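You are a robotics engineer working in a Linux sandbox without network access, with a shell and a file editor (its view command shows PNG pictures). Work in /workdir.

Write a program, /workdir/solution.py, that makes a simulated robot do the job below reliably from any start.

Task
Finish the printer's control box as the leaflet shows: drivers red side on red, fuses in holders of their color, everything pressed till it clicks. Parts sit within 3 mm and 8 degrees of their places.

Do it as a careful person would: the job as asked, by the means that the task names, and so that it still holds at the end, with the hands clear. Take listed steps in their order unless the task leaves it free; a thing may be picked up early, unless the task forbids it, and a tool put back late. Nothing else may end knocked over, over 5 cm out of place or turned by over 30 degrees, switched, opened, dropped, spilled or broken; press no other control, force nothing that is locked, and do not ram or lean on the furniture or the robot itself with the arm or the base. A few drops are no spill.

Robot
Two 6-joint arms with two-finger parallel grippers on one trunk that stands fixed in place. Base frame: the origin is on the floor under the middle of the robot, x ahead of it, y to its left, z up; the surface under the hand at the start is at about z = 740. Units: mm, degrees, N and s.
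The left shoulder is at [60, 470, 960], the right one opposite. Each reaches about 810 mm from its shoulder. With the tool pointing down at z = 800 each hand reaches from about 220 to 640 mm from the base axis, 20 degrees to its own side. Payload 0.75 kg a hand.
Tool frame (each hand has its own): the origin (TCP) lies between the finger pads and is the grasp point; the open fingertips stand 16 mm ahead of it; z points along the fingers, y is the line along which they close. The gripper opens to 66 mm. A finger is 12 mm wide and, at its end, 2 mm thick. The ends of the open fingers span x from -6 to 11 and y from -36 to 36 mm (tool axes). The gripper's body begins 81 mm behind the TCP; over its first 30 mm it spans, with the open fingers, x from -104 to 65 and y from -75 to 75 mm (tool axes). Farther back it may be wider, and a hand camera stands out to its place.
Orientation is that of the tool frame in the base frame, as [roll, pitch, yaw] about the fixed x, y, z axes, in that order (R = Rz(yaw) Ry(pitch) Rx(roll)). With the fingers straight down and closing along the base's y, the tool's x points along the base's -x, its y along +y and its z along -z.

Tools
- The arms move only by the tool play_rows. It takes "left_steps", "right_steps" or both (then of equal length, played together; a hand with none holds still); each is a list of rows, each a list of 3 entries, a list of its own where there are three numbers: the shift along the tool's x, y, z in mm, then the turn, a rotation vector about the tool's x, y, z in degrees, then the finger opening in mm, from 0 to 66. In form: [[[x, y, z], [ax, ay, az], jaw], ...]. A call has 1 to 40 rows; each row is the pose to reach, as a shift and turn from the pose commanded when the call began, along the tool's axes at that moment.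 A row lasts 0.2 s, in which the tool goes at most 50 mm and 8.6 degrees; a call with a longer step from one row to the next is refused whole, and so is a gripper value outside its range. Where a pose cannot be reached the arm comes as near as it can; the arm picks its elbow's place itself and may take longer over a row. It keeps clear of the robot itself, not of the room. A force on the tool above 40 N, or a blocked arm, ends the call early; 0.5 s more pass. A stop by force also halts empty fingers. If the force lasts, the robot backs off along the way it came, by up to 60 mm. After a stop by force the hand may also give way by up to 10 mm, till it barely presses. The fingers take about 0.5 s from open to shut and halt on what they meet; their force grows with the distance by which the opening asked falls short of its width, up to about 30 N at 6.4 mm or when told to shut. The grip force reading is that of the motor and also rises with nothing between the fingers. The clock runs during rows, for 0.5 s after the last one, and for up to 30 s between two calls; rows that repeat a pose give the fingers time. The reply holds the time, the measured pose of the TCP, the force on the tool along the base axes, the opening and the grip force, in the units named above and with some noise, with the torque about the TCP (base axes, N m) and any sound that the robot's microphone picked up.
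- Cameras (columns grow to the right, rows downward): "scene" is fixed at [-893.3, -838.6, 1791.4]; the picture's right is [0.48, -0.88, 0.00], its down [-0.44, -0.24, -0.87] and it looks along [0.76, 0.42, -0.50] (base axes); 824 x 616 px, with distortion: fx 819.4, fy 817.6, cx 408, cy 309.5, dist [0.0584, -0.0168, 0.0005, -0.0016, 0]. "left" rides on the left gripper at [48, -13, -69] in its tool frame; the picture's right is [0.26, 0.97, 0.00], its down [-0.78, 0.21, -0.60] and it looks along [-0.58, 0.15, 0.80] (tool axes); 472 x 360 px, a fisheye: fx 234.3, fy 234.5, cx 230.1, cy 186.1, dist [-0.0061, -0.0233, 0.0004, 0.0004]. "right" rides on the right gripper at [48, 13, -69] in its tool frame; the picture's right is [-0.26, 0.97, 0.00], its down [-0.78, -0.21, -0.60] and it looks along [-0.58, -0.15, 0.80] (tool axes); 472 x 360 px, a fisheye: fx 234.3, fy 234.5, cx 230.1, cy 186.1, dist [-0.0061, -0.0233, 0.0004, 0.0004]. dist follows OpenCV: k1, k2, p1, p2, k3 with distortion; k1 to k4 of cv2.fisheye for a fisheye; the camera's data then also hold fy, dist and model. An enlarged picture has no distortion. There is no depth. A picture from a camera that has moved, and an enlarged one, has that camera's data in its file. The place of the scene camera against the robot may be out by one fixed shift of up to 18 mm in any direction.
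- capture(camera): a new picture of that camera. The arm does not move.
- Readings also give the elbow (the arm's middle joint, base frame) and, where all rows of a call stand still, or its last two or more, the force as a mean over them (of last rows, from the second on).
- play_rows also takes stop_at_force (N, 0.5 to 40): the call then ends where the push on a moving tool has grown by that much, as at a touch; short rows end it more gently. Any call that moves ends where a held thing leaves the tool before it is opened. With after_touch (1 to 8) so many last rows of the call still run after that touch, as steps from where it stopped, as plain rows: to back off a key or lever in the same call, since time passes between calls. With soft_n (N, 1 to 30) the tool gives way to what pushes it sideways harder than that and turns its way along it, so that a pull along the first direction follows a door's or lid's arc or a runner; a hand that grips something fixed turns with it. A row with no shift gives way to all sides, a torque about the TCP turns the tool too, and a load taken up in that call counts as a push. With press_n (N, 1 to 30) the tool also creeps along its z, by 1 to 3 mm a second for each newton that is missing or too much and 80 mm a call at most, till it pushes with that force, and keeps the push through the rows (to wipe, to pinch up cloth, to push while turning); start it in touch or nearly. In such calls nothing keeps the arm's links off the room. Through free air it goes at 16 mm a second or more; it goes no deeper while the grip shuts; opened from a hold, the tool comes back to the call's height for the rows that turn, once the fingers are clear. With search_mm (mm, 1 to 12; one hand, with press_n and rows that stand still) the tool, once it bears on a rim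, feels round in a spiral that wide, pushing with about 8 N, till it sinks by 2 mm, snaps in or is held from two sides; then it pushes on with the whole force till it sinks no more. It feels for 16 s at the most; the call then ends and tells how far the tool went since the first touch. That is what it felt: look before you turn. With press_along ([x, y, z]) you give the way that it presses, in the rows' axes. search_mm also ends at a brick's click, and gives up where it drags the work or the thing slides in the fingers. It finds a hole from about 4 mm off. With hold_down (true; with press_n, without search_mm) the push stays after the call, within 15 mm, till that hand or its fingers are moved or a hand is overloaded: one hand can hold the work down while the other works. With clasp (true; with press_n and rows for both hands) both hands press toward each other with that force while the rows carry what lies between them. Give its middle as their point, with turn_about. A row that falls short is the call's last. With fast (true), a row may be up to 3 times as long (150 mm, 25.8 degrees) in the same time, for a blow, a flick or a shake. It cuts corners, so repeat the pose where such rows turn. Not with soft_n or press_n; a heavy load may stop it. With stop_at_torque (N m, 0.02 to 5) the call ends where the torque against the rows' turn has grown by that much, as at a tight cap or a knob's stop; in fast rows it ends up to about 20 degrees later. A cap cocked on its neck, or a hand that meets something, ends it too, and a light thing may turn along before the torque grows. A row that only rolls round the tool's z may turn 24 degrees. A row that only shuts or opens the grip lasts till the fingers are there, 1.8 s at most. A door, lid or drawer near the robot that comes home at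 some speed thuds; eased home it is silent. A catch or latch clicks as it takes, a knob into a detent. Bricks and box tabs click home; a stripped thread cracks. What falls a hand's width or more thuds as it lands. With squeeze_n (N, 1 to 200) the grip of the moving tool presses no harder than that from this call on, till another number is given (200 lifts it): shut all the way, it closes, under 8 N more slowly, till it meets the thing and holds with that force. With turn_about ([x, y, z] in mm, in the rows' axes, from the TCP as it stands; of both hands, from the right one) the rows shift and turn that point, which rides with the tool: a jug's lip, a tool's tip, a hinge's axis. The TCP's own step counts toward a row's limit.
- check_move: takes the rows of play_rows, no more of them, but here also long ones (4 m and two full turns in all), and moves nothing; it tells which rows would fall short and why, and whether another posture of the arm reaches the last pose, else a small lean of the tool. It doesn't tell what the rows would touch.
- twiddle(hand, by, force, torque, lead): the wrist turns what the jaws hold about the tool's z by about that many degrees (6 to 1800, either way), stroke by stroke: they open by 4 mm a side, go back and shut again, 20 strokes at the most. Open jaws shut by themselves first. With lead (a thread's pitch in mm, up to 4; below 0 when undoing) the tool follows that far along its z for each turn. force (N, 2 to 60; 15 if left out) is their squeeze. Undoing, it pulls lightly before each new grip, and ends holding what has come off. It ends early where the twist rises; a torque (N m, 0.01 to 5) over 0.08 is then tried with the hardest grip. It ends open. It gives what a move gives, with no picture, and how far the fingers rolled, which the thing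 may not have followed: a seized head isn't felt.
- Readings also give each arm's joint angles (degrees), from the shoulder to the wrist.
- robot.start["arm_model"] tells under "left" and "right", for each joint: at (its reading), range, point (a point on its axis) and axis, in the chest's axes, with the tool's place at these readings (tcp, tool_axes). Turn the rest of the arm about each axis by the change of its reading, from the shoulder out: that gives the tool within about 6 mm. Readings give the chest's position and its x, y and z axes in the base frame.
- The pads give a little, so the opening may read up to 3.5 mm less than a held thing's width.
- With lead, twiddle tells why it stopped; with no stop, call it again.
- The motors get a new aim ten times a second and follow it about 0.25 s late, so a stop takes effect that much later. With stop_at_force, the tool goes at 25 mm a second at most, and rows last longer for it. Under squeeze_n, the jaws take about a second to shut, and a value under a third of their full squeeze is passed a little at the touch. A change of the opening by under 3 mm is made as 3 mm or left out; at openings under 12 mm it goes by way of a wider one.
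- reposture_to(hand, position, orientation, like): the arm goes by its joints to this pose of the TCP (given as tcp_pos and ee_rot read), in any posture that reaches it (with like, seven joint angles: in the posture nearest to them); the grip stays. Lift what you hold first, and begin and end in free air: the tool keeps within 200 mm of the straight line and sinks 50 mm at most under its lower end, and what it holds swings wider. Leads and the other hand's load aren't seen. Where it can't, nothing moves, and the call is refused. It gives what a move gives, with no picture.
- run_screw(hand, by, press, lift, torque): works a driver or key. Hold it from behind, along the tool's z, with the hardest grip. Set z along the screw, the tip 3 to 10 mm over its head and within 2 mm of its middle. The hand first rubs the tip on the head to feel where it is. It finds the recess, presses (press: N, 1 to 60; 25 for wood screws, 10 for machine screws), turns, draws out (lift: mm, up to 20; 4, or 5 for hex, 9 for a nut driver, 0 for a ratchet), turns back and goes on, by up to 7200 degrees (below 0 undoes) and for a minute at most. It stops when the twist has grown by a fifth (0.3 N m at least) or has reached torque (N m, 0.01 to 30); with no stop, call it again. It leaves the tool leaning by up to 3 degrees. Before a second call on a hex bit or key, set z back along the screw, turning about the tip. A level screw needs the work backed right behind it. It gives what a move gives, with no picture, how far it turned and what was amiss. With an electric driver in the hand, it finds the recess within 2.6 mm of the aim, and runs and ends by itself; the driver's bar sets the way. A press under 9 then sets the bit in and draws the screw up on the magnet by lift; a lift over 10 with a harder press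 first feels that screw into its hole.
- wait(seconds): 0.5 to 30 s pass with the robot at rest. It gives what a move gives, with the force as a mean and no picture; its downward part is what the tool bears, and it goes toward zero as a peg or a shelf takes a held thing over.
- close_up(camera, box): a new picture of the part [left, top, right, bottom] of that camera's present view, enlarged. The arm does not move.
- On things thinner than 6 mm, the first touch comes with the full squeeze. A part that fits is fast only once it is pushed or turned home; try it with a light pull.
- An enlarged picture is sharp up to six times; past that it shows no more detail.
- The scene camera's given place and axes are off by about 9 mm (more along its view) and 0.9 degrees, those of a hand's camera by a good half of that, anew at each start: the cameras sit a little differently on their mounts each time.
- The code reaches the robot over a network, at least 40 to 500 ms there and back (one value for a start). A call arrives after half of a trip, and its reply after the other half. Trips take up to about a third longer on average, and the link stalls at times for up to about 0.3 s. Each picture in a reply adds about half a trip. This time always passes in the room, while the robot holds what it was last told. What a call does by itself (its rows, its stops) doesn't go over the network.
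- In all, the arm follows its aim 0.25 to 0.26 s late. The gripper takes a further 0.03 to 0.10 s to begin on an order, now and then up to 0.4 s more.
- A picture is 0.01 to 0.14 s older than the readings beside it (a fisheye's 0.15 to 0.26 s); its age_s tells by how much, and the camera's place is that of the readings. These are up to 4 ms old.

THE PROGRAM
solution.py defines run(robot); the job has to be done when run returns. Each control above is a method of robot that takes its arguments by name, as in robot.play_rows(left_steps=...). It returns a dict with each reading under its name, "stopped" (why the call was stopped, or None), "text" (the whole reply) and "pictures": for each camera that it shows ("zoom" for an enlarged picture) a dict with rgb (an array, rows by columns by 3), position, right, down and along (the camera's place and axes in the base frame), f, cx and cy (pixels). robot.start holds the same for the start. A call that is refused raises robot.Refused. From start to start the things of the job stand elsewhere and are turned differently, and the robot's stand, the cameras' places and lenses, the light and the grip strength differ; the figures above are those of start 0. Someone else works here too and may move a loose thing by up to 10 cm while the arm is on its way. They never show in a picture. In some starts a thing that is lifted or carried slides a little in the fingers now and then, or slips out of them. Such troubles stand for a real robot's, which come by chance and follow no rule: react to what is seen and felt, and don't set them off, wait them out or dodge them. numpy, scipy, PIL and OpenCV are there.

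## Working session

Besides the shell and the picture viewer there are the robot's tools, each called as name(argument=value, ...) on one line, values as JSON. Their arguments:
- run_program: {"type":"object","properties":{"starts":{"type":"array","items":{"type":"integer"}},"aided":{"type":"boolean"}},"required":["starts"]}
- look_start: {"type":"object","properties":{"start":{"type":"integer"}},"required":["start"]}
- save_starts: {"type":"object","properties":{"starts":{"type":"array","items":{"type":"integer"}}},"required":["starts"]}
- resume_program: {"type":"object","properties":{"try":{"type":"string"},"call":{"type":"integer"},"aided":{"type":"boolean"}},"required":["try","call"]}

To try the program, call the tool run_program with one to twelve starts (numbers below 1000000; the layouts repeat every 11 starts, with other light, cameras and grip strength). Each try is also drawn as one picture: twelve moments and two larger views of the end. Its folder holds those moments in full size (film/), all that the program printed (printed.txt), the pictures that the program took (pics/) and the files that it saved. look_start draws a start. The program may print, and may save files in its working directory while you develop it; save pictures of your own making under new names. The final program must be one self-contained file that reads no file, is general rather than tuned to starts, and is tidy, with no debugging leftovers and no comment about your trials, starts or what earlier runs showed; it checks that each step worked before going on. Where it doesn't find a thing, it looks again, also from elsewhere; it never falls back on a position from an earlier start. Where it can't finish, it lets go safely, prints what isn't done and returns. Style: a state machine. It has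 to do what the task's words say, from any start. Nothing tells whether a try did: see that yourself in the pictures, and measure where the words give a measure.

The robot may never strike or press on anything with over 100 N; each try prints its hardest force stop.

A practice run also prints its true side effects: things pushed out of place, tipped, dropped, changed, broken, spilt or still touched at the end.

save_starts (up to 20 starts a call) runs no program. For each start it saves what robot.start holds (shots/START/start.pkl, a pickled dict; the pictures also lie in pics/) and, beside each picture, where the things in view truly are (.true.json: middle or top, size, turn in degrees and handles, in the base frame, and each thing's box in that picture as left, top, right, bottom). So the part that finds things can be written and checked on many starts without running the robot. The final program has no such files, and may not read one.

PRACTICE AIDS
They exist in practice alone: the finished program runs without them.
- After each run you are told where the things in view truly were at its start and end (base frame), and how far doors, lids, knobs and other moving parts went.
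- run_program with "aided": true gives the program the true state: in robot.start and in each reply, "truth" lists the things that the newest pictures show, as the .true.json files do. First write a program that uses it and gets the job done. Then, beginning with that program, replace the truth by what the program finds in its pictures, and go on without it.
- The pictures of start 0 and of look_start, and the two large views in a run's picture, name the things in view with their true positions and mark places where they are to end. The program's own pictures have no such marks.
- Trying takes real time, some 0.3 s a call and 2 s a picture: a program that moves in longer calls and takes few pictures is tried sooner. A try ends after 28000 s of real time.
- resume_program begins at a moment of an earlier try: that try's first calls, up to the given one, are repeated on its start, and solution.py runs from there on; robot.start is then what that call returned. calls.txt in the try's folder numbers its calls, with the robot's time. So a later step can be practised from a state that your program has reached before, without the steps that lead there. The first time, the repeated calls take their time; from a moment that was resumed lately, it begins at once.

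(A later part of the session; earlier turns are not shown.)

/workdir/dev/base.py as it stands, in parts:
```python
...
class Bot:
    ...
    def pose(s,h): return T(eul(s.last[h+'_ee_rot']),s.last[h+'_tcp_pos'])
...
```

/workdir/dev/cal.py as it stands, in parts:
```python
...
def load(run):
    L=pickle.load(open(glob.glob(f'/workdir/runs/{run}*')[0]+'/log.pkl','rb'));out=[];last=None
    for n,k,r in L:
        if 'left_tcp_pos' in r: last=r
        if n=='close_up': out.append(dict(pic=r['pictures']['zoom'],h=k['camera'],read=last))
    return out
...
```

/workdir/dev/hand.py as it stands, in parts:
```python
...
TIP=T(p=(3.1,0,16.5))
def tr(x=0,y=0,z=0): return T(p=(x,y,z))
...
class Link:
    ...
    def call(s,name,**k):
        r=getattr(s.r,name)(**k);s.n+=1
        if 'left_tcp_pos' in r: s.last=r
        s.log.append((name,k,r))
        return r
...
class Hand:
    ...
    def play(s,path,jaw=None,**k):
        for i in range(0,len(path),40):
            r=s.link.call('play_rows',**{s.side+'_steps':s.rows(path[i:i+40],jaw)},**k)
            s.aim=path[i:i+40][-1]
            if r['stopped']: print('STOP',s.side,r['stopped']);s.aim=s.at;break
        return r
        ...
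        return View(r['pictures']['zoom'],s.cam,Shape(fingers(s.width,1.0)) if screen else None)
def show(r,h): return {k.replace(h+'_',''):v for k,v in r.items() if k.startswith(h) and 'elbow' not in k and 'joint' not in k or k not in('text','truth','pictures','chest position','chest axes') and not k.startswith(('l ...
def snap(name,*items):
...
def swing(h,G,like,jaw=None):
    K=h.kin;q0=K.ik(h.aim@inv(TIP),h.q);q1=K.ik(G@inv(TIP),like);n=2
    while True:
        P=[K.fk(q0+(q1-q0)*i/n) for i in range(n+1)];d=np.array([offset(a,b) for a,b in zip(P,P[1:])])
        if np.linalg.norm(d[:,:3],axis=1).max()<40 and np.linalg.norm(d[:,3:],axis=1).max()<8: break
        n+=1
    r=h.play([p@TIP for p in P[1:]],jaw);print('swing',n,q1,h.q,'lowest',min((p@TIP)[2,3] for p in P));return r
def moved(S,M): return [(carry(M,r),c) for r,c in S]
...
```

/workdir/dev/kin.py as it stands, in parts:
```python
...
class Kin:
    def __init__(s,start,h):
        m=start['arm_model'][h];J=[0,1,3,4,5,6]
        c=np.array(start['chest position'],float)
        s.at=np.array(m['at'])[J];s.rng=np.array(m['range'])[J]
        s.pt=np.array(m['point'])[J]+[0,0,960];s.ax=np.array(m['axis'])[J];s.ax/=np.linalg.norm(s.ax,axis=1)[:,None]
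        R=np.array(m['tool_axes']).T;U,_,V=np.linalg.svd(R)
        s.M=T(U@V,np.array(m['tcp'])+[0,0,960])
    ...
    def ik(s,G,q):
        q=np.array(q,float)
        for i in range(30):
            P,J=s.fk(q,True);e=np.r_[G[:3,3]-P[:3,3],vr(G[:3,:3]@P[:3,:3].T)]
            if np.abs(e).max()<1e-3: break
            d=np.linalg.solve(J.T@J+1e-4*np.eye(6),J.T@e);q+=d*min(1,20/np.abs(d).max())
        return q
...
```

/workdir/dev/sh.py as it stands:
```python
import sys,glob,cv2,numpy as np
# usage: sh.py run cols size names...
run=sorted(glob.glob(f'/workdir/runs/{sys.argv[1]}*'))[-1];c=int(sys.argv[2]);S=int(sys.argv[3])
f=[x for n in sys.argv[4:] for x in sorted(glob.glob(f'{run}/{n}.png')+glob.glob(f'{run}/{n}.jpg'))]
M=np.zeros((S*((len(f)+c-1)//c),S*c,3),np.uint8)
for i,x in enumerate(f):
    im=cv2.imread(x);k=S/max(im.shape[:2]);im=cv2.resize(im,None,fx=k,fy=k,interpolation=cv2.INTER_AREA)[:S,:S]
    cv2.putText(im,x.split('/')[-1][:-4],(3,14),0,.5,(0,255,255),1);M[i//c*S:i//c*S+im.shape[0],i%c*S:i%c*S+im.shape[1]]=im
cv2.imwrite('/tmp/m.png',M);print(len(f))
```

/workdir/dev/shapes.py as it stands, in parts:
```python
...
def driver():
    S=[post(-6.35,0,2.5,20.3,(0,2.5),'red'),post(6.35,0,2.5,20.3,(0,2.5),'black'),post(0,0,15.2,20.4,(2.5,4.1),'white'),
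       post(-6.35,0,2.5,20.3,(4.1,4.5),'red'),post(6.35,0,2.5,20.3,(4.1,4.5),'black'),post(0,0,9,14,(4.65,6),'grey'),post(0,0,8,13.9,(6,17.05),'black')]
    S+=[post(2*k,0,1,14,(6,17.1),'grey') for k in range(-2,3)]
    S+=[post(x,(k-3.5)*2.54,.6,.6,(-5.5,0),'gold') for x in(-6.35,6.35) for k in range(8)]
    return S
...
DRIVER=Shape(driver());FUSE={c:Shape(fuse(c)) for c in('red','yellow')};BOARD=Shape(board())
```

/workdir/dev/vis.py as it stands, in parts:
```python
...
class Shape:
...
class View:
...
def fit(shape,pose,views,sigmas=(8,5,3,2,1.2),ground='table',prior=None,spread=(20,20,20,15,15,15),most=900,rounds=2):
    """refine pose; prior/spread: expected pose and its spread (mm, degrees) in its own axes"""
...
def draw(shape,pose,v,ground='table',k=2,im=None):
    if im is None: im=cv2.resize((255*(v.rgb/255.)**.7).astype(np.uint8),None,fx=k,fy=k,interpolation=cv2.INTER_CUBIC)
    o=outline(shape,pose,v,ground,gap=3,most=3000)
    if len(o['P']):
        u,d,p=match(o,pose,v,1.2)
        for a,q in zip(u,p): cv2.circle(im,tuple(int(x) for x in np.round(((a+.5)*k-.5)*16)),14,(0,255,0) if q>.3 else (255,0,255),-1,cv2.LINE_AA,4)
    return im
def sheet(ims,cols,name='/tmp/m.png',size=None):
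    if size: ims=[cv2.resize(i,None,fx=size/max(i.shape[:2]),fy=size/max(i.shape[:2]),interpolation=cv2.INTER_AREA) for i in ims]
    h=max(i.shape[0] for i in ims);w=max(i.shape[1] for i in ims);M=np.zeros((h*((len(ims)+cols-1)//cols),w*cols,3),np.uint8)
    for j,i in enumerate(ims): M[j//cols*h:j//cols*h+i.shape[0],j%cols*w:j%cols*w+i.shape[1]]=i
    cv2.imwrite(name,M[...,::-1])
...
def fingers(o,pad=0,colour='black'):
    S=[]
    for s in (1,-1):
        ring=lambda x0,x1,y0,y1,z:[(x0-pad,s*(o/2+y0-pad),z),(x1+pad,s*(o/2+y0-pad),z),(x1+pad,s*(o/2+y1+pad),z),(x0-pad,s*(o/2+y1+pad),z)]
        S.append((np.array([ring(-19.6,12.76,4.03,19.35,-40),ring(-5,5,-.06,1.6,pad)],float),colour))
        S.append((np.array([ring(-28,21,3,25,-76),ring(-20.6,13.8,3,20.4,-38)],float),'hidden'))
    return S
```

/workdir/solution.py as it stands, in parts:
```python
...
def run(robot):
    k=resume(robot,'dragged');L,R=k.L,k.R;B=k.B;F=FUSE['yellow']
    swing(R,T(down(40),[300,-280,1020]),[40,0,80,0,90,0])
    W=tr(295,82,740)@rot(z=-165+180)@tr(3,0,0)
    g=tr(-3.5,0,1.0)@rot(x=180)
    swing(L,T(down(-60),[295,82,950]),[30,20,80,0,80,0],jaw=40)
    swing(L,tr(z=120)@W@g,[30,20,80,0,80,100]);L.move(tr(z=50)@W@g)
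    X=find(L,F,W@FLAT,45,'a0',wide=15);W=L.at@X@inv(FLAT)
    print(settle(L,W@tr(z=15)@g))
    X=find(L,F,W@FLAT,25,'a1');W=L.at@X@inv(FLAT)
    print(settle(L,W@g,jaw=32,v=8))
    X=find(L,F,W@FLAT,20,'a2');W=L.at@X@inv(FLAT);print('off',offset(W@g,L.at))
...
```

```bash
cd /workdir && python3 - <<'EOF'
s=open('dev/hand.py').read()
s=s.replace("q1=K.ik(G@inv(TIP),like);n=2","q1=K.ik(G@inv(TIP),like);q1[5]=(q1[5]+180)%360-180;n=2")
open('dev/hand.py','w').write(s)
import pickle,numpy as np
st=pickle.load(open('shots/1/start.pkl','rb'))
for h in('left','right'): print(st['arm_model'][h])
print(st.keys(),st['chest position'])
st=pickle.load(open('shots/7/start.pkl','rb'));print(st['arm_model']['left'],st['chest position'],st['left_tcp_pos'],st['left_joint angles'])
EOF
```

```text
{'at': [42.87, 16.96, 0.0, 80.26, 0.08, 84.12, 42.72], 'range': [[-175.0, 175.0], [-104.0, 70.0], [0.0, 0.0], [2.0, 178.0], [-175.0, 175.0], [-105.0, 126.0], [-175.0, 175.0]], 'point': [[60.0, 470.0, -48.0], [60.0, 470.0, 0.0], [60.0, 470.0, 0.0], [165.9, 371.7, 269.6], [311.3, 236.7, 244.4], [384.0, 169.2, 231.9], [382.1, 170.8, 127.2]], 'axis': [[0.0, 0.0, -1.0], [0.6804, 0.7329, 0.0], [0.0, 0.0, 0.0], [0.6804, 0.7329, 0.0], [-0.7271, 0.675, 0.1257], [0.6802, 0.733, -0.0014], [0.0181, -0.0148, 0.9997]], 'slides': [False, False, False, False, False, False, False], 'tcp': [380.5, 172.2, 32.2], 'tool_axes': [[-0.9998, 0.0015, 0.0173], [0.0018, 0.9999, 0.0148], [-0.0173, 0.0148, -0.9997]]}
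{'at': [53.92, 25.66, 0.0, 64.48, 0.05, 91.19, 53.54], 'range': [[-175.0, 175.0], [-104.0, 70.0], [0.0, 0.0], [2.0, 178.0], [-175.0, 175.0], [-105.0, 126.0], [-175.0, 175.0]], 'point': [[60.0, -470.0, -48.1], [60.0, -470.0, 0.0], [60.0, -470.0, 0.0], [168.1, -321.6, 244.6], [285.9, -160.0, 244.1], [344.8, -79.2, 243.9], [343.3, -81.1, 139.1]], 'axis': [[0.0, 0.0, 1.0], [-0.8082, 0.5889, 0.0], [0.0, 0.0, 0.0], [-0.8082, 0.5889, 0.0], [0.5889, 0.8082, -0.0026], [-0.8082, 0.5889, 0.0008], [-0.0144, -0.0183, -0.9997]], 'slides': [False, False, False, False, False, False, False], 'tcp': [342.0, -82.8, 44.2], 'tool_axes': [[-0.9999, -0.0058, 0.0137], [-0.0061, 0.9998, -0.0182], [-0.0136, -0.0183, -0.9997]]}
dict_keys(['stopped', 'text', 'time_s', 'left_tcp_pos', 'left_ee_rot', 'left_wrist_force', 'left_torque', 'left_grip_width', 'left_gripper_force', 'left_joint angles', 'left_elbow', 'right_tcp_pos', 'right_ee_rot', 'right_wrist_force', 'right_torque', 'right_grip_width', 'right_gripper_force', 'right_joint angles', 'right_elbow', 'chest position', 'chest axes', 'pictures', 'arm_model']) [-0.1, -0.1, 960.0]
{'at': [33.34, 3.17, 0.0, 99.22, 0.01, 78.83, 33.18], 'range': [[-175.0, 175.0], [-104.0, 70.0], [0.0, 0.0], [2.0, 178.0], [-175.0, 175.0], [-105.0, 126.0], [-175.0, 175.0]], 'point': [[60.0, 470.0, -48.0], [60.0, 470.0, 0.0], [60.0, 470.0, 0.0], [123.5, 428.2, 296.3], [286.7, 320.8, 253.3], [368.3, 267.2, 231.9], [366.4, 268.4, 127.2]], 'axis': [[0.0, 0.0, -1.0], [0.5496, 0.8354, 0.0], [0.0, 0.0, 0.0], [0.5496, 0.8354, 0.0], [-0.816, 0.5368, 0.2146], [0.5496, 0.8354, -0.0002], [0.0179, -0.0115, 0.9998]], 'slides': [False, False, False, False, False, False, False], 'tcp': [364.8, 269.5, 32.2], 'tool_axes': [[-0.9999, 0.0018, 0.0171], [0.002, 0.9999, 0.0115], [-0.0171, 0.0115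, -0.9998]]} [0.2, 0.1, 959.9] [364.8, 269.3, 992.1] [33.3, 3.2, 0.0, 99.2, 0.0, 78.8, 33.2]
```

resume_program(try="018_start1", call=89, aided=true)

```text
start 1: the program ran to its end; ended at 179 s after 40 calls; force stops 0; side effects: none; picture: runs/020_start1/film.png
truly, at the start (base frame, mm): control box middle [394.0, -30.0, 784.0], turned 90.0 degrees; stepper driver middle [464.0, 196.0, 747.0], turned -76.0 degrees; stepper driver middle [473.0, 131.0, 747.0], turned 112.0 degrees; stepper driver middle [674.0, 122.0, 747.0], turned 80.0 degrees; stepper driver middle [533.0, -23.0, 747.0], turned -67.0 degrees; red fuse middle [533.0, -72.0, 743.0], turned -3.0 degrees; yellow fuse middle [295.0, 82.0, 743.0], turned -165.0 degrees; box cover middle [557.0, -237.0, 768.0], turned -174.0 degrees; menu knob middle [536.0, 97.0, 749.0], turned 33.0 degrees; fuse rack middle [647.0, 205.0, 746.0], turned -90.0 degrees
truly, at the end (base frame, mm): control box middle [371.0, -100.0, 784.0], turned 102.0 degrees; stepper driver middle [464.0, 196.0, 747.0], turned -76.0 degrees; stepper driver middle [362.0, -166.0, 800.0], turned 101.0 degrees; stepper driver middle [674.0, 122.0, 747.0], turned 80.0 degrees; stepper driver middle [533.0, -23.0, 747.0], turned -67.0 degrees; red fuse middle [533.0, -72.0, 743.0], turned -3.0 degrees; yellow fuse middle [295.0, 82.0, 743.0], turned -165.0 degrees; box cover middle [557.0, -237.0, 768.0], turned -174.0 degrees; menu knob middle [536.0, 97.0, 749.0], turned 33.0 degrees; fuse rack middle [647.0, 205.0, 746.0], turned -90.0 degrees
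30.12   5.43]
a2 score 0.31 sd [0.44 0.07 0.4  0.54 0.81 0.72] X [ 0.29  6.   20.51] [  22.1    68.54 -161.66]
off [ 11.39  -3.13 -21.19   7.36 -22.14   3.85]
{'stopped': None, 'time_s': 150.8, 'tcp_pos': [287.1, 82.1, 773.9], 'ee_rot': [175.9, -17.4, 16.0], 'wrist_force': [-0.2, 1.2, 0.7], 'mean force': [0.15, 0.12, 1.52], 'torque': [-0.03, 0.01, 0.05], 'grip_width': 0.0, 'gripper_force': 25.1}
a4 score 0.34 sd [0.3  0.07 0.5  0.53 0.81 0.54] X [ 3.82  6.26 18.82] [  16.68   51.63 -168.48]
swing 19 [58.81 20.66 79.6  -0.   79.79 -1.24] [ 67.   33.3 102.4 -26.1  41.  -78.3] lowest 889.495104865104
swing 17 [  61.67   53.14   99.88  -13.93 -100.39   -1.63] [ 67.   33.3 102.4 -26.1  40.9 -78.3] lowest 882.2171175355375
a5 score 0.41 sd [0.29 0.06 0.65 0.83 0.59 0.54] X [ 0.94  6.4  19.61] [  14.56   45.76 -171.41]
swing 33 [ 74.86 132.39  -6.38  17.18 -98.58  31.71] [ 58.9  70.3  40.9   9.1 -18.4  17.6] lowest 720.8529859383145
MARK meet2 109
b0 score 0.00 sd [20. 20. 20. 15. 15. 15.] X [ 173.59    4.81 -234.29] [124.42  36.17  96.77]
[ 43.6  -81.33 262.72  24.88  46.35 -20.32]
b1 score 0.00 sd [20. 20. 20. 15. 15. 15.] X [ 137.42   -5.58 -210.3 ] [134.9   29.98  99.18]
[ 43.1  -80.78 250.38  24.86  46.21 -20.27]
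b2 score 0.00 sd [20. 20. 20. 15. 15. 15.] X [ 137.84   -6.04 -210.43] [135.04  29.93  99.18]
[ 42.88 -80.24 239.45  24.89  46.11 -20.34]
b3 score 0.00 sd [20. 20. 20. 15. 15. 15.] X [ 138.51   -6.85 -210.91] [135.17  29.99  99.27]
off [ 42.88 -80.24 239.45  24.89  46.11 -20.34]
{'stopped': None, 'time_s': 173.8, 'tcp_pos': [429.6, 161.1, 894.2], 'ee_rot': [73.7, 59.4, 131.6], 'wrist_force': [3.5, 6.0, -3.4], 'mean force': [3.35, 5.84, -3.54], 'torque': [-0.18, 0.04, 0.01], 'grip_width': 0.0, 'gripper_force': 25.6}
b4 score 0.00 sd [20. 20. 20. 15. 15. 15.] X [ 138.51   -6.85 -210.91] [135.17  29.99  99.27]
b5 score 0.48 sd [0.17 0.06 0.6  0.83 0.43 0.38] X [-1.39  6.56 20.06] [  11.12   37.46 -174.68]
{'stopped': None, 'time_s': 176.4, 'tcp_pos': [286.8, 82.3, 773.5], 'ee_rot': [176.0, -17.4, 16.0], 'wrist_force': [0.3, 1.7, 3.4], 'mean force': [0.33, 1.11, 3.4], 'torque': [-0.08, 0.41, -0.08], 'grip_width': 34.0, 'gripper_force': 0.0}
{'stopped': None, 'time_s': 177.6, 'tcp_pos': [271.7, 82.0, 812.8], 'ee_rot': [176.8, -17.4, 16.1], 'wrist_force': [2.4, -4.1, -2.6], 'torque': [-0.09, -0.07, 0.03], 'grip_width': 34.0, 'gripper_force': 0.0}
b6 score 0.00 sd [20. 20. 20. 15. 15. 15.] X [ 138.51   -6.85 -210.91] [135.17  29.99  99.27]
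MARK given2 129
```

```bash
cd /workdir && head -12 runs/020_start1/printed.txt | cut -c1-200; python3 dev/sh.py 020 3 560 'a?' ; python3 - <<'EOF'
import pickle
L=pickle.load(open('/workdir/runs/020_start1/log.pkl','rb'))
for i,(n,k,r) in enumerate(L):
    if n=='play_rows' and 'left_steps' in k and 14<i<20: print(i,[l for l in r['text'].split('\n') if not l.startswith(('right','chest'))])
EOF
```

```text
swing 9 [ 38.38  -9.22 104.85  -0.    84.41  -1.66] [ 38.4 -10.  104.    0.3  84.6  -2. ] lowest 869.3578572799714
swing 14 [58.81 20.66 79.6  -0.   79.79 -1.24] [58.5 21.1 80.6 -0.1 79.5 -0.8] lowest 892.1749606943504
swing 14 [  59.24   25.22   90.21   -0.05   64.57 -105.78] [  58.9   25.8   90.     0.    64.9 -105.6] lowest 860.9998634527177
a0 score 0.37 sd [1.48 0.18 1.14 1.25 1.72 2.04] X [ 8.15  4.96 48.1 ] [  16.66   67.22 -163.7 ]
[ 4.07 -0.07 -7.09  1.79 -6.26  0.56]
a1 score 0.28 sd [0.42 0.07 0.51 0.72 0.64 0.75] X [5.19 1.57 8.66] [  19.09   60.68 -166.48]
[  3.05  -1.07 -11.75   8.26 -30.12   5.43]
a2 score 0.31 sd [0.44 0.07 0.4  0.54 0.81 0.72] X [ 0.29  6.   20.51] [  22.1    68.54 -161.66]
off [ 11.39  -3.13 -21.19   7.36 -22.14   3.85]
{'stopped': None, 'time_s': 150.8, 'tcp_pos': [287.1, 82.1, 773.9], 'ee_rot': [175.9, -17.4, 16.0], 'wrist_force': [-0.2, 1.2, 0.7], 'mean force': [0.15, 0.12, 1.52], 'torque': [-0.03, 0.01, 0.05], 'g
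a4 score 0.34 sd [0.3  0.07 0.5  0.53 0.81 0.54] X [ 3.82  6.26 18.82] [  16.68   51.63 -168.48]
swing 19 [58.81 20.66 79.6  -0.   79.79 -1.24] [ 67.   33.3 102.4 -26.1  41.  -78.3] lowest 889.495104865104
5
16 ['time_s: 153.4', 'left_tcp_pos: [286.9, 82.2, 773.7]', 'left_ee_rot: [175.9, -17.4, 16.0]', 'left_wrist_force: [1.0, 0.3, 2.0]', 'left_torque: [0.05, 0.19, 0.11]', 'left_grip_width: 0.0', 'left_gripper_force: 25.9', 'left_joint angles: [67.0, 33.3, 0.0, 102.4, -26.1, 41.0, -78.3]', 'left_elbow: [144.1, 273.0, 1178.1]', "left hand out of reach, approached as far as the arm can: row 1 (row 1: the arm would meet the robot's body; short by 20.0 mm and 7.0 degrees)", "left joints allow a turn about the tool's z of: [10.0, -250.0]"]
17 ['time_s: 154.5', 'left_tcp_pos: [286.9, 82.2, 773.7]', 'left_ee_rot: [175.9, -17.4, 16.0]', 'left_wrist_force: [0.4, -1.4, 2.6]', 'left_torque: [0.1, 0.27, 0.12]', 'left_grip_width: 0.0', 'left_gripper_force: 25.7', 'left_joint angles: [67.0, 33.3, 0.0, 102.4, -26.1, 40.9, -78.3]', 'left_elbow: [144.1, 273.0, 1178.1]', "left hand out of reach, approached as far as the arm can: row 1 (row 1: the arm would meet the robot's body; short by 37.0 mm and 8.0 degrees)", "left joints allow a turn about the tool's z of: [10.0, -250.0]"]
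```

View /tmp/m.png

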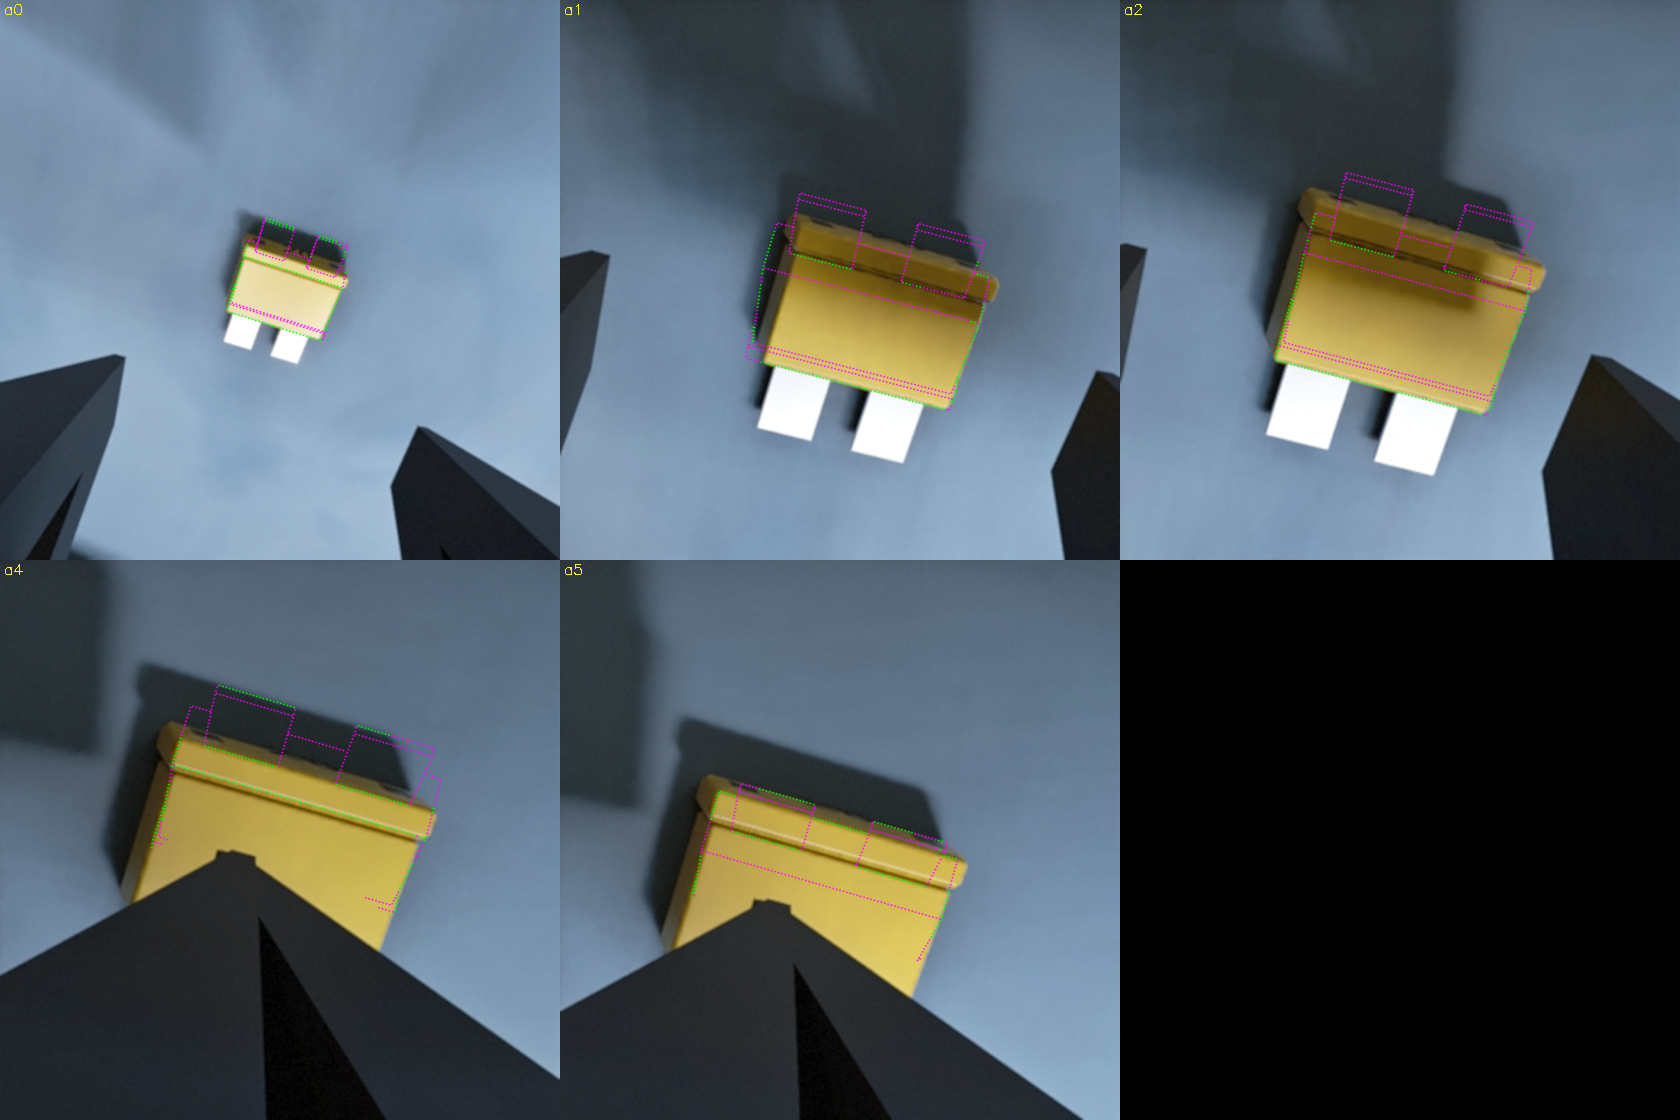

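```bash
cd /workdir && sed -i 's/rot(z=-165+180)/rot(z=-165)/' solution.py && python3 - <<'EOF'
s=open('/workdir/dev/hand.py').read()
s=s.replace("            if r['stopped']: print(","            if 'out of reach' in r['text']: raise Exception([l for l in r['text'].split('\\n') if 'reach' in l])\n            if r['stopped']: print(")
open('/workdir/dev/hand.py','w').write(s)
EOF
```

```text
(no output)
```

resume_program(try="018_start1", call=89, aided=true)

```text
start 1: the program ran to its end; ended at 180 s after 40 calls; force stops 0; side effects: cb fuse yellow is still touched; picture: runs/021_start1/film.png
truly, at the start (base frame, mm): control box middle [394.0, -30.0, 784.0], turned 90.0 degrees; stepper driver middle [464.0, 196.0, 747.0], turned -76.0 degrees; stepper driver middle [473.0, 131.0, 747.0], turned 112.0 degrees; stepper driver middle [674.0, 122.0, 747.0], turned 80.0 degrees; stepper driver middle [533.0, -23.0, 747.0], turned -67.0 degrees; red fuse middle [533.0, -72.0, 743.0], turned -3.0 degrees; yellow fuse middle [295.0, 82.0, 743.0], turned -165.0 degrees; box cover middle [557.0, -237.0, 768.0], turned -174.0 degrees; menu knob middle [536.0, 97.0, 749.0], turned 33.0 degrees; fuse rack middle [647.0, 205.0, 746.0], turned -90.0 degrees
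truly, at the end (base frame, mm): control box middle [371.0, -100.0, 784.0], turned 102.0 degrees; stepper driver middle [464.0, 196.0, 747.0], turned -76.0 degrees; stepper driver middle [362.0, -166.0, 800.0], turned 101.0 degrees; stepper driver middle [674.0, 122.0, 747.0], turned 80.0 degrees; stepper driver middle [533.0, -23.0, 747.0], turned -67.0 degrees; red fuse middle [533.0, -72.0, 743.0], turned -3.0 degrees; yellow fuse middle [308.0, -67.0, 952.0], turned 114.0 degrees; box cover middle [557.0, -237.0, 768.0], turned -174.0 degrees; menu knob middle [536.0, 97.0, 749.0], turned 33.0 degrees
-138.63   88.54   41.44]
[ 3.42  0.8  -1.32 -0.26  0.39  0.23]
a2 score 0.57 sd [0.29 0.06 0.14 0.26 0.62 0.65] X [ 0.   -1.02  0.2 ] [-179.32   88.02    0.34]
off [ 3.49  1.02 -1.77 -0.02 -0.02  0.35]
{'stopped': None, 'time_s': 149.0, 'tcp_pos': [299.9, 78.8, 757.2], 'ee_rot': [-179.2, 1.5, -168.5], 'wrist_force': [-5.2, 6.3, 10.9], 'mean force': [-5.21, 6.52, 13.46], 'torque': [0.24, 0.24, -0.03], 'grip_width': 17.3, 'gripper_force': 32.9}
a4 score 0.70 sd [0.45 0.11 0.2  0.69 0.87 1.58] X [ 0.52  0.31 -0.21] [162.78  86.26 -19.13]
swing 10 [58.81 20.66 79.6  -0.   79.79 -1.24] [58.6 22.3 80.6 -0.1 79.5 -1.1] lowest 942.095027698984
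swing 11 [ 66.11  26.36 112.31  -1.41 -45.06  -0.99] [ 65.8  26.7 112.2  -1.5 -43.9  -0.7] lowest 903.2277013180513
a5 score 0.52 sd [0.6  0.18 0.28 0.75 1.1  1.55] X [ 0.57  0.06 -0.63] [-147.25   87.57   31.95]
swing 6 [56.73 18.6  68.05  1.95 91.08 34.96] [56.7 17.2 68.   1.7 91.4 34.6] lowest 1019.9991301388884
MARK meet2 109
b0 score 0.55 sd [0.43 0.82 1.9  0.44 1.84 0.78] X [-8.38 12.71 75.99] [-176.74   -2.22   86.07]
[-0.9  -0.05  4.02  0.44  0.16 -0.01]
b1 score 0.42 sd [0.19 0.27 0.58 0.22 0.63 0.35] X [ 0.82  2.41 26.1 ] [-179.29    0.27   89.68]
[ 0.77 -0.03  1.6  -0.01  0.2  -0.17]
b2 score 0.39 sd [0.14 0.33 0.73 0.2  0.42 0.31] X [-0.5   0.02 17.17] [179.88   0.04  90.58]
[ 0.54 -0.48  1.43  0.11  0.21  0.02]
b3 score 0.38 sd [0.13 0.27 0.4  0.27 0.31 0.3 ] X [-3.21 -0.92 12.17] [-178.7     2.88   89.33]
off [ 3.47  1.57 -8.04  2.88 -1.32  0.71]
{'stopped': None, 'time_s': 175.2, 'tcp_pos': [309.3, -63.9, 977.5], 'ee_rot': [179.6, -2.2, -154.4], 'wrist_force': [0.6, -0.4, 1.7], 'mean force': [1.0, -0.01, 1.37], 'torque': [0.02, -0.13, 0.13], 'grip_width': 5.0, 'gripper_force': 32.6}
b4 score 0.30 sd [0.23 0.5  1.17 0.32 0.83 0.55] X [-2.5  -1.71  9.51] [177.73  -5.94  93.76]
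b5 score 0.46 sd [0.58 0.12 0.2  0.78 1.08 2.38] X [0.14 0.46 0.75] [161.01  83.54 -20.76]
{'stopped': None, 'time_s': 178.1, 'tcp_pos': [295.2, -63.3, 954.8], 'ee_rot': [162.6, 84.6, 95.9], 'wrist_force': [0.0, -0.6, 1.4], 'mean force': [0.56, 0.56, 1.22], 'torque': [0.06, 0.07, -0.06], 'grip_width': 34.2, 'gripper_force': 0.1}
{'stopped': None, 'time_s': 179.2, 'tcp_pos': [274.6, -20.6, 951.8], 'ee_rot': [162.2, 84.0, 95.1], 'wrist_force': [2.0, -4.5, -3.2], 'torque': [0.1, 0.03, -0.01], 'grip_width': 34.2, 'gripper_force': 0.0}
b6 score 0.64 sd [0.38 0.77 2.2  0.72 0.81 1.49] X [-2.62  0.44 10.53] [176.88   0.58  89.85]
MARK given2 129
```

```bash
cd /workdir && python3 dev/sh.py 021 4 460 'a[0245]' 'b?' $(cd runs/021*; ls pics/*zoom.png | sort -t/ -k2 -n | tail -1 | sed 's/.png//')
```

```text
12
```

View /tmp/m.png

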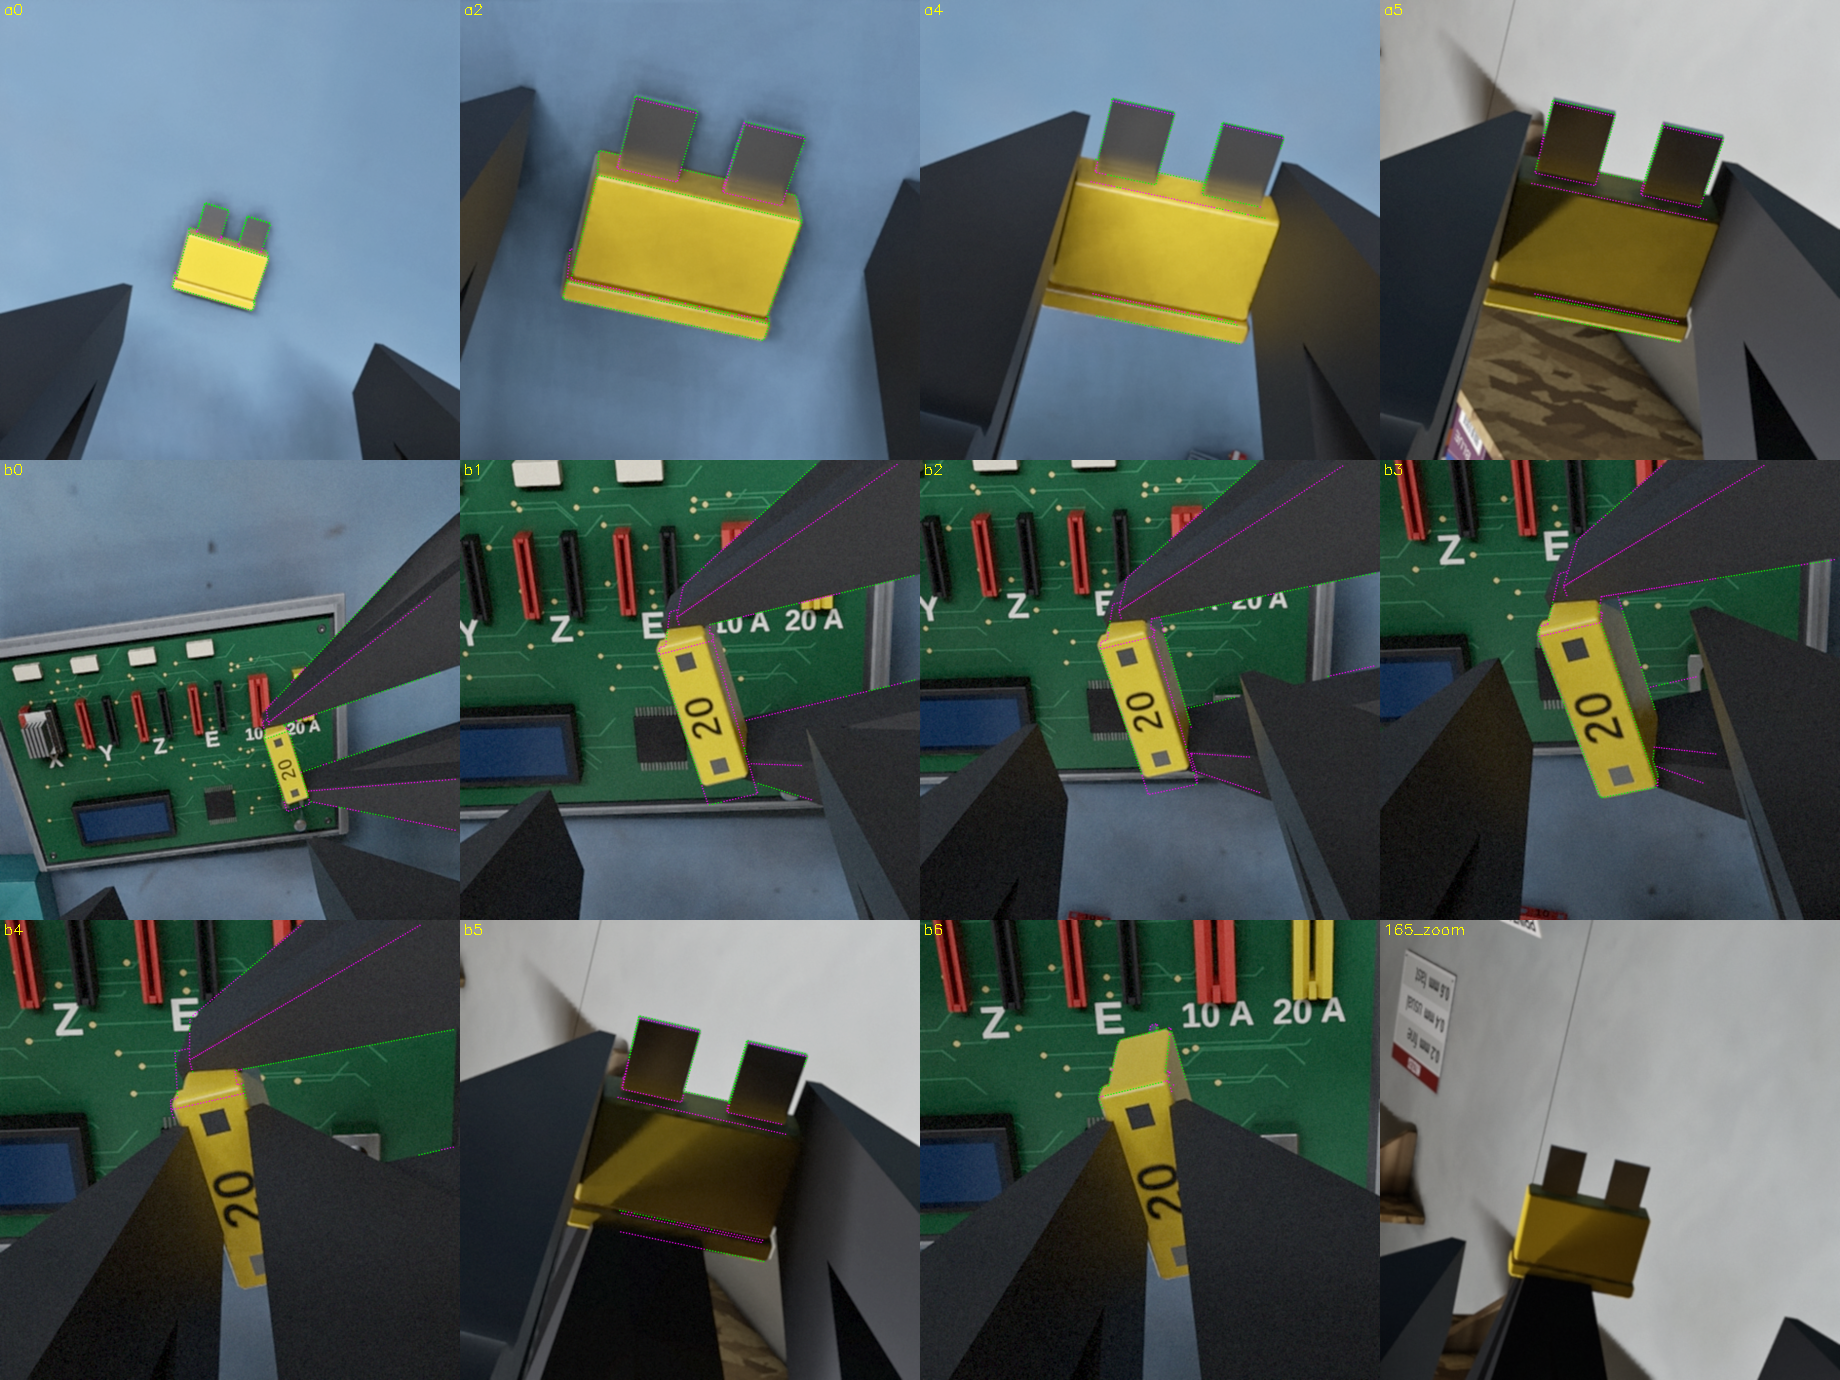

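```bash
cd /workdir
cat > /tmp/c3.py <<'EOF'
import sys; sys.path.insert(0,'/workdir/dev')
from hand import *
from cal import *
k=pickle.load(open('/workdir/marks/meet.pkl','rb'))
Z=load('015');X=k.X
ims=[]
for i,(p,e) in enumerate([([-20.1,4.56,78.46],[179.9,-1.74,85.97]),([6.94,1.81,23.62],[-177.39,-2.58,90.96]),([1.09,-2.07,21.84],[-179.68,-.43,90.2]),([-.39,.55,1.95],[176.76,-5.04,89.69])]):
    z=Z[i];Y=T(eul(e),p);v=View(z['pic'],k.R.cam,Shape(fingers(z['read']['right_grip_width'],1)+moved(fingers(19.5,1.5),Y@inv(X))))
    c=[fit(DRIVER,tr(dx,dy,dz)@Y,[v],(8,5,3,2,1.2),'any') for dx in(-1.5,0,1.5) for dy in (-1,0,1) for dz in(-3,0,3)]
    P,sc,sd=max(c,key=lambda f:f[1]);print(sc,P[:3,3],ele(P[:3,:3]),sd,(pose(z['read'],'right')@TIP@P)[:3,3],ele((pose(z['read'],'right')@TIP@P)[:3,:3]))
    im=draw(DRIVER,P,v,'any');v.screen=None
    ims.append(draw(Shape(moved(fingers(19.5),inv(X))+[(r,'hidden') for r,c in driver()[:7]]),P,v,'any',im=im))
sheet(ims,2,size=900)
EOF
python3 /tmp/c3.py
```

```text
Traceback (most recent call last):
  File "/tmp/c3.py", line 8, in <module>
    z=Z[i];Y=T(eul(e),p);v=View(z['pic'],k.R.cam,Shape(fingers(z['read']['right_grip_width'],1)+moved(fingers(19.5,1.5),Y@inv(X))))
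                                                               ~~~~~~~~~^^^^^^^^^^^^^^^^^^^^
TypeError: 'NoneType' object is not subscriptable
```

View /tmp/m.png

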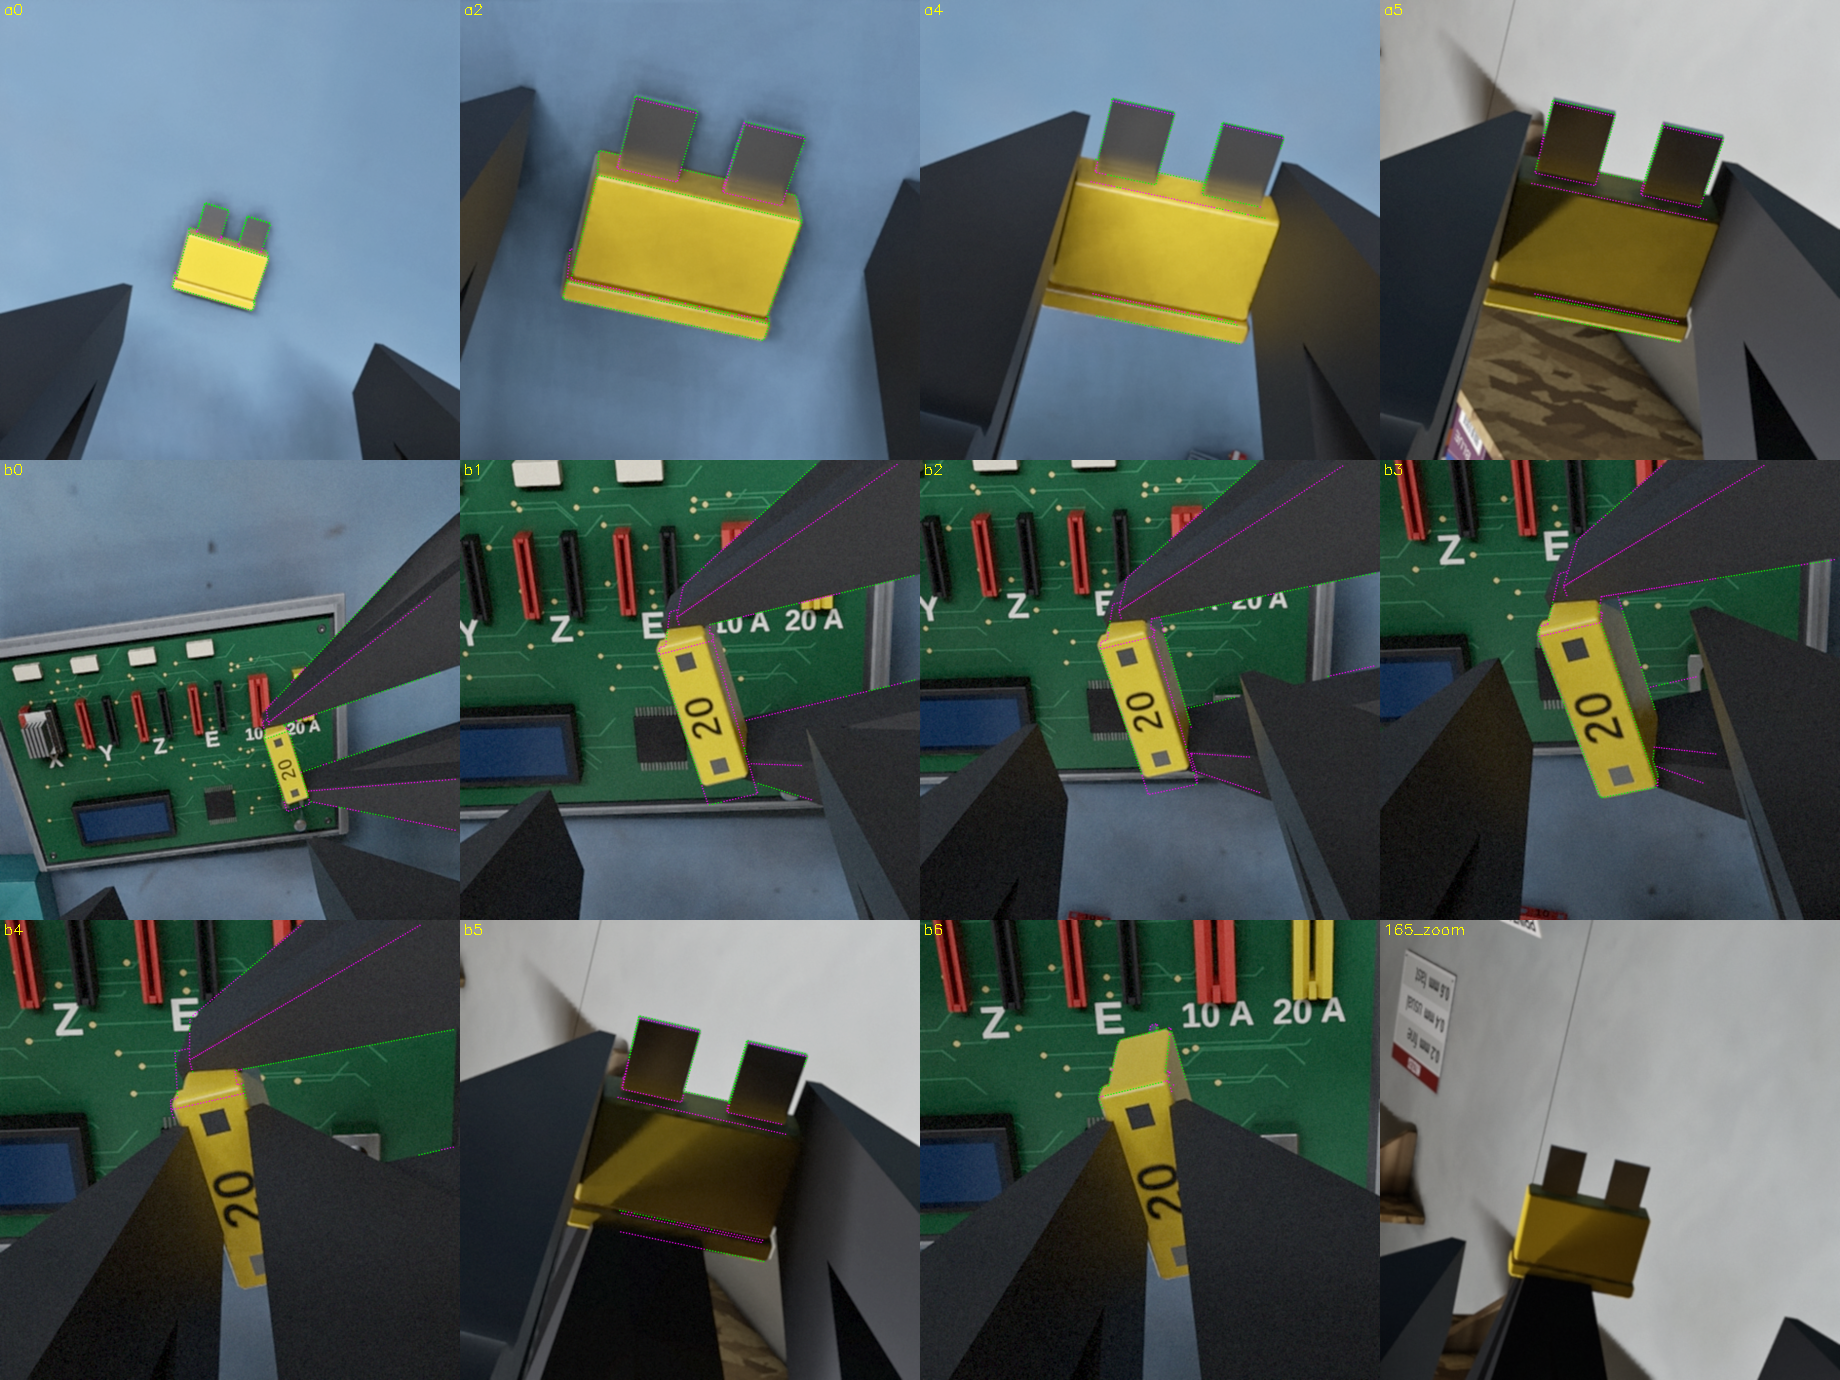

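```bash
cd /workdir && sed -i "s/^Z=load('015');X=k.X/Z=load('015');X=k.X;Z[0]['read']=k.last/" /tmp/c3.py && python3 /tmp/c3.py
```

```text
0.726336567646394 [-17.85   7.34  70.39] [171.9   -1.3   85.01] [0.15 0.44 1.63 2.36 0.5  0.57] [349.94 -83.1  898.74] [ -7.95   0.69 120.7 ]
0.7513534864516992 [ 7.6   1.75 23.51] [-179.63    0.66   90.25] [0.04 0.22 0.27 0.68 0.15 0.19] [347.02 -86.43 899.56] [  0.36   0.64 119.85]
0.7472386251288247 [ 2.22 -1.46 20.23] [178.     3.67  88.83] [0.06 0.21 0.34 0.6  0.2  0.21] [346.76 -86.51 899.51] [  0.47   0.08 119.87]
0.6876728752122133 [-0.21  0.92  3.2 ] [176.29   4.3   88.7 ] [0.05 0.2  0.26 0.67 0.19 0.21] [347.01 -86.75 900.29] [ -0.31   0.32 120.12]
```

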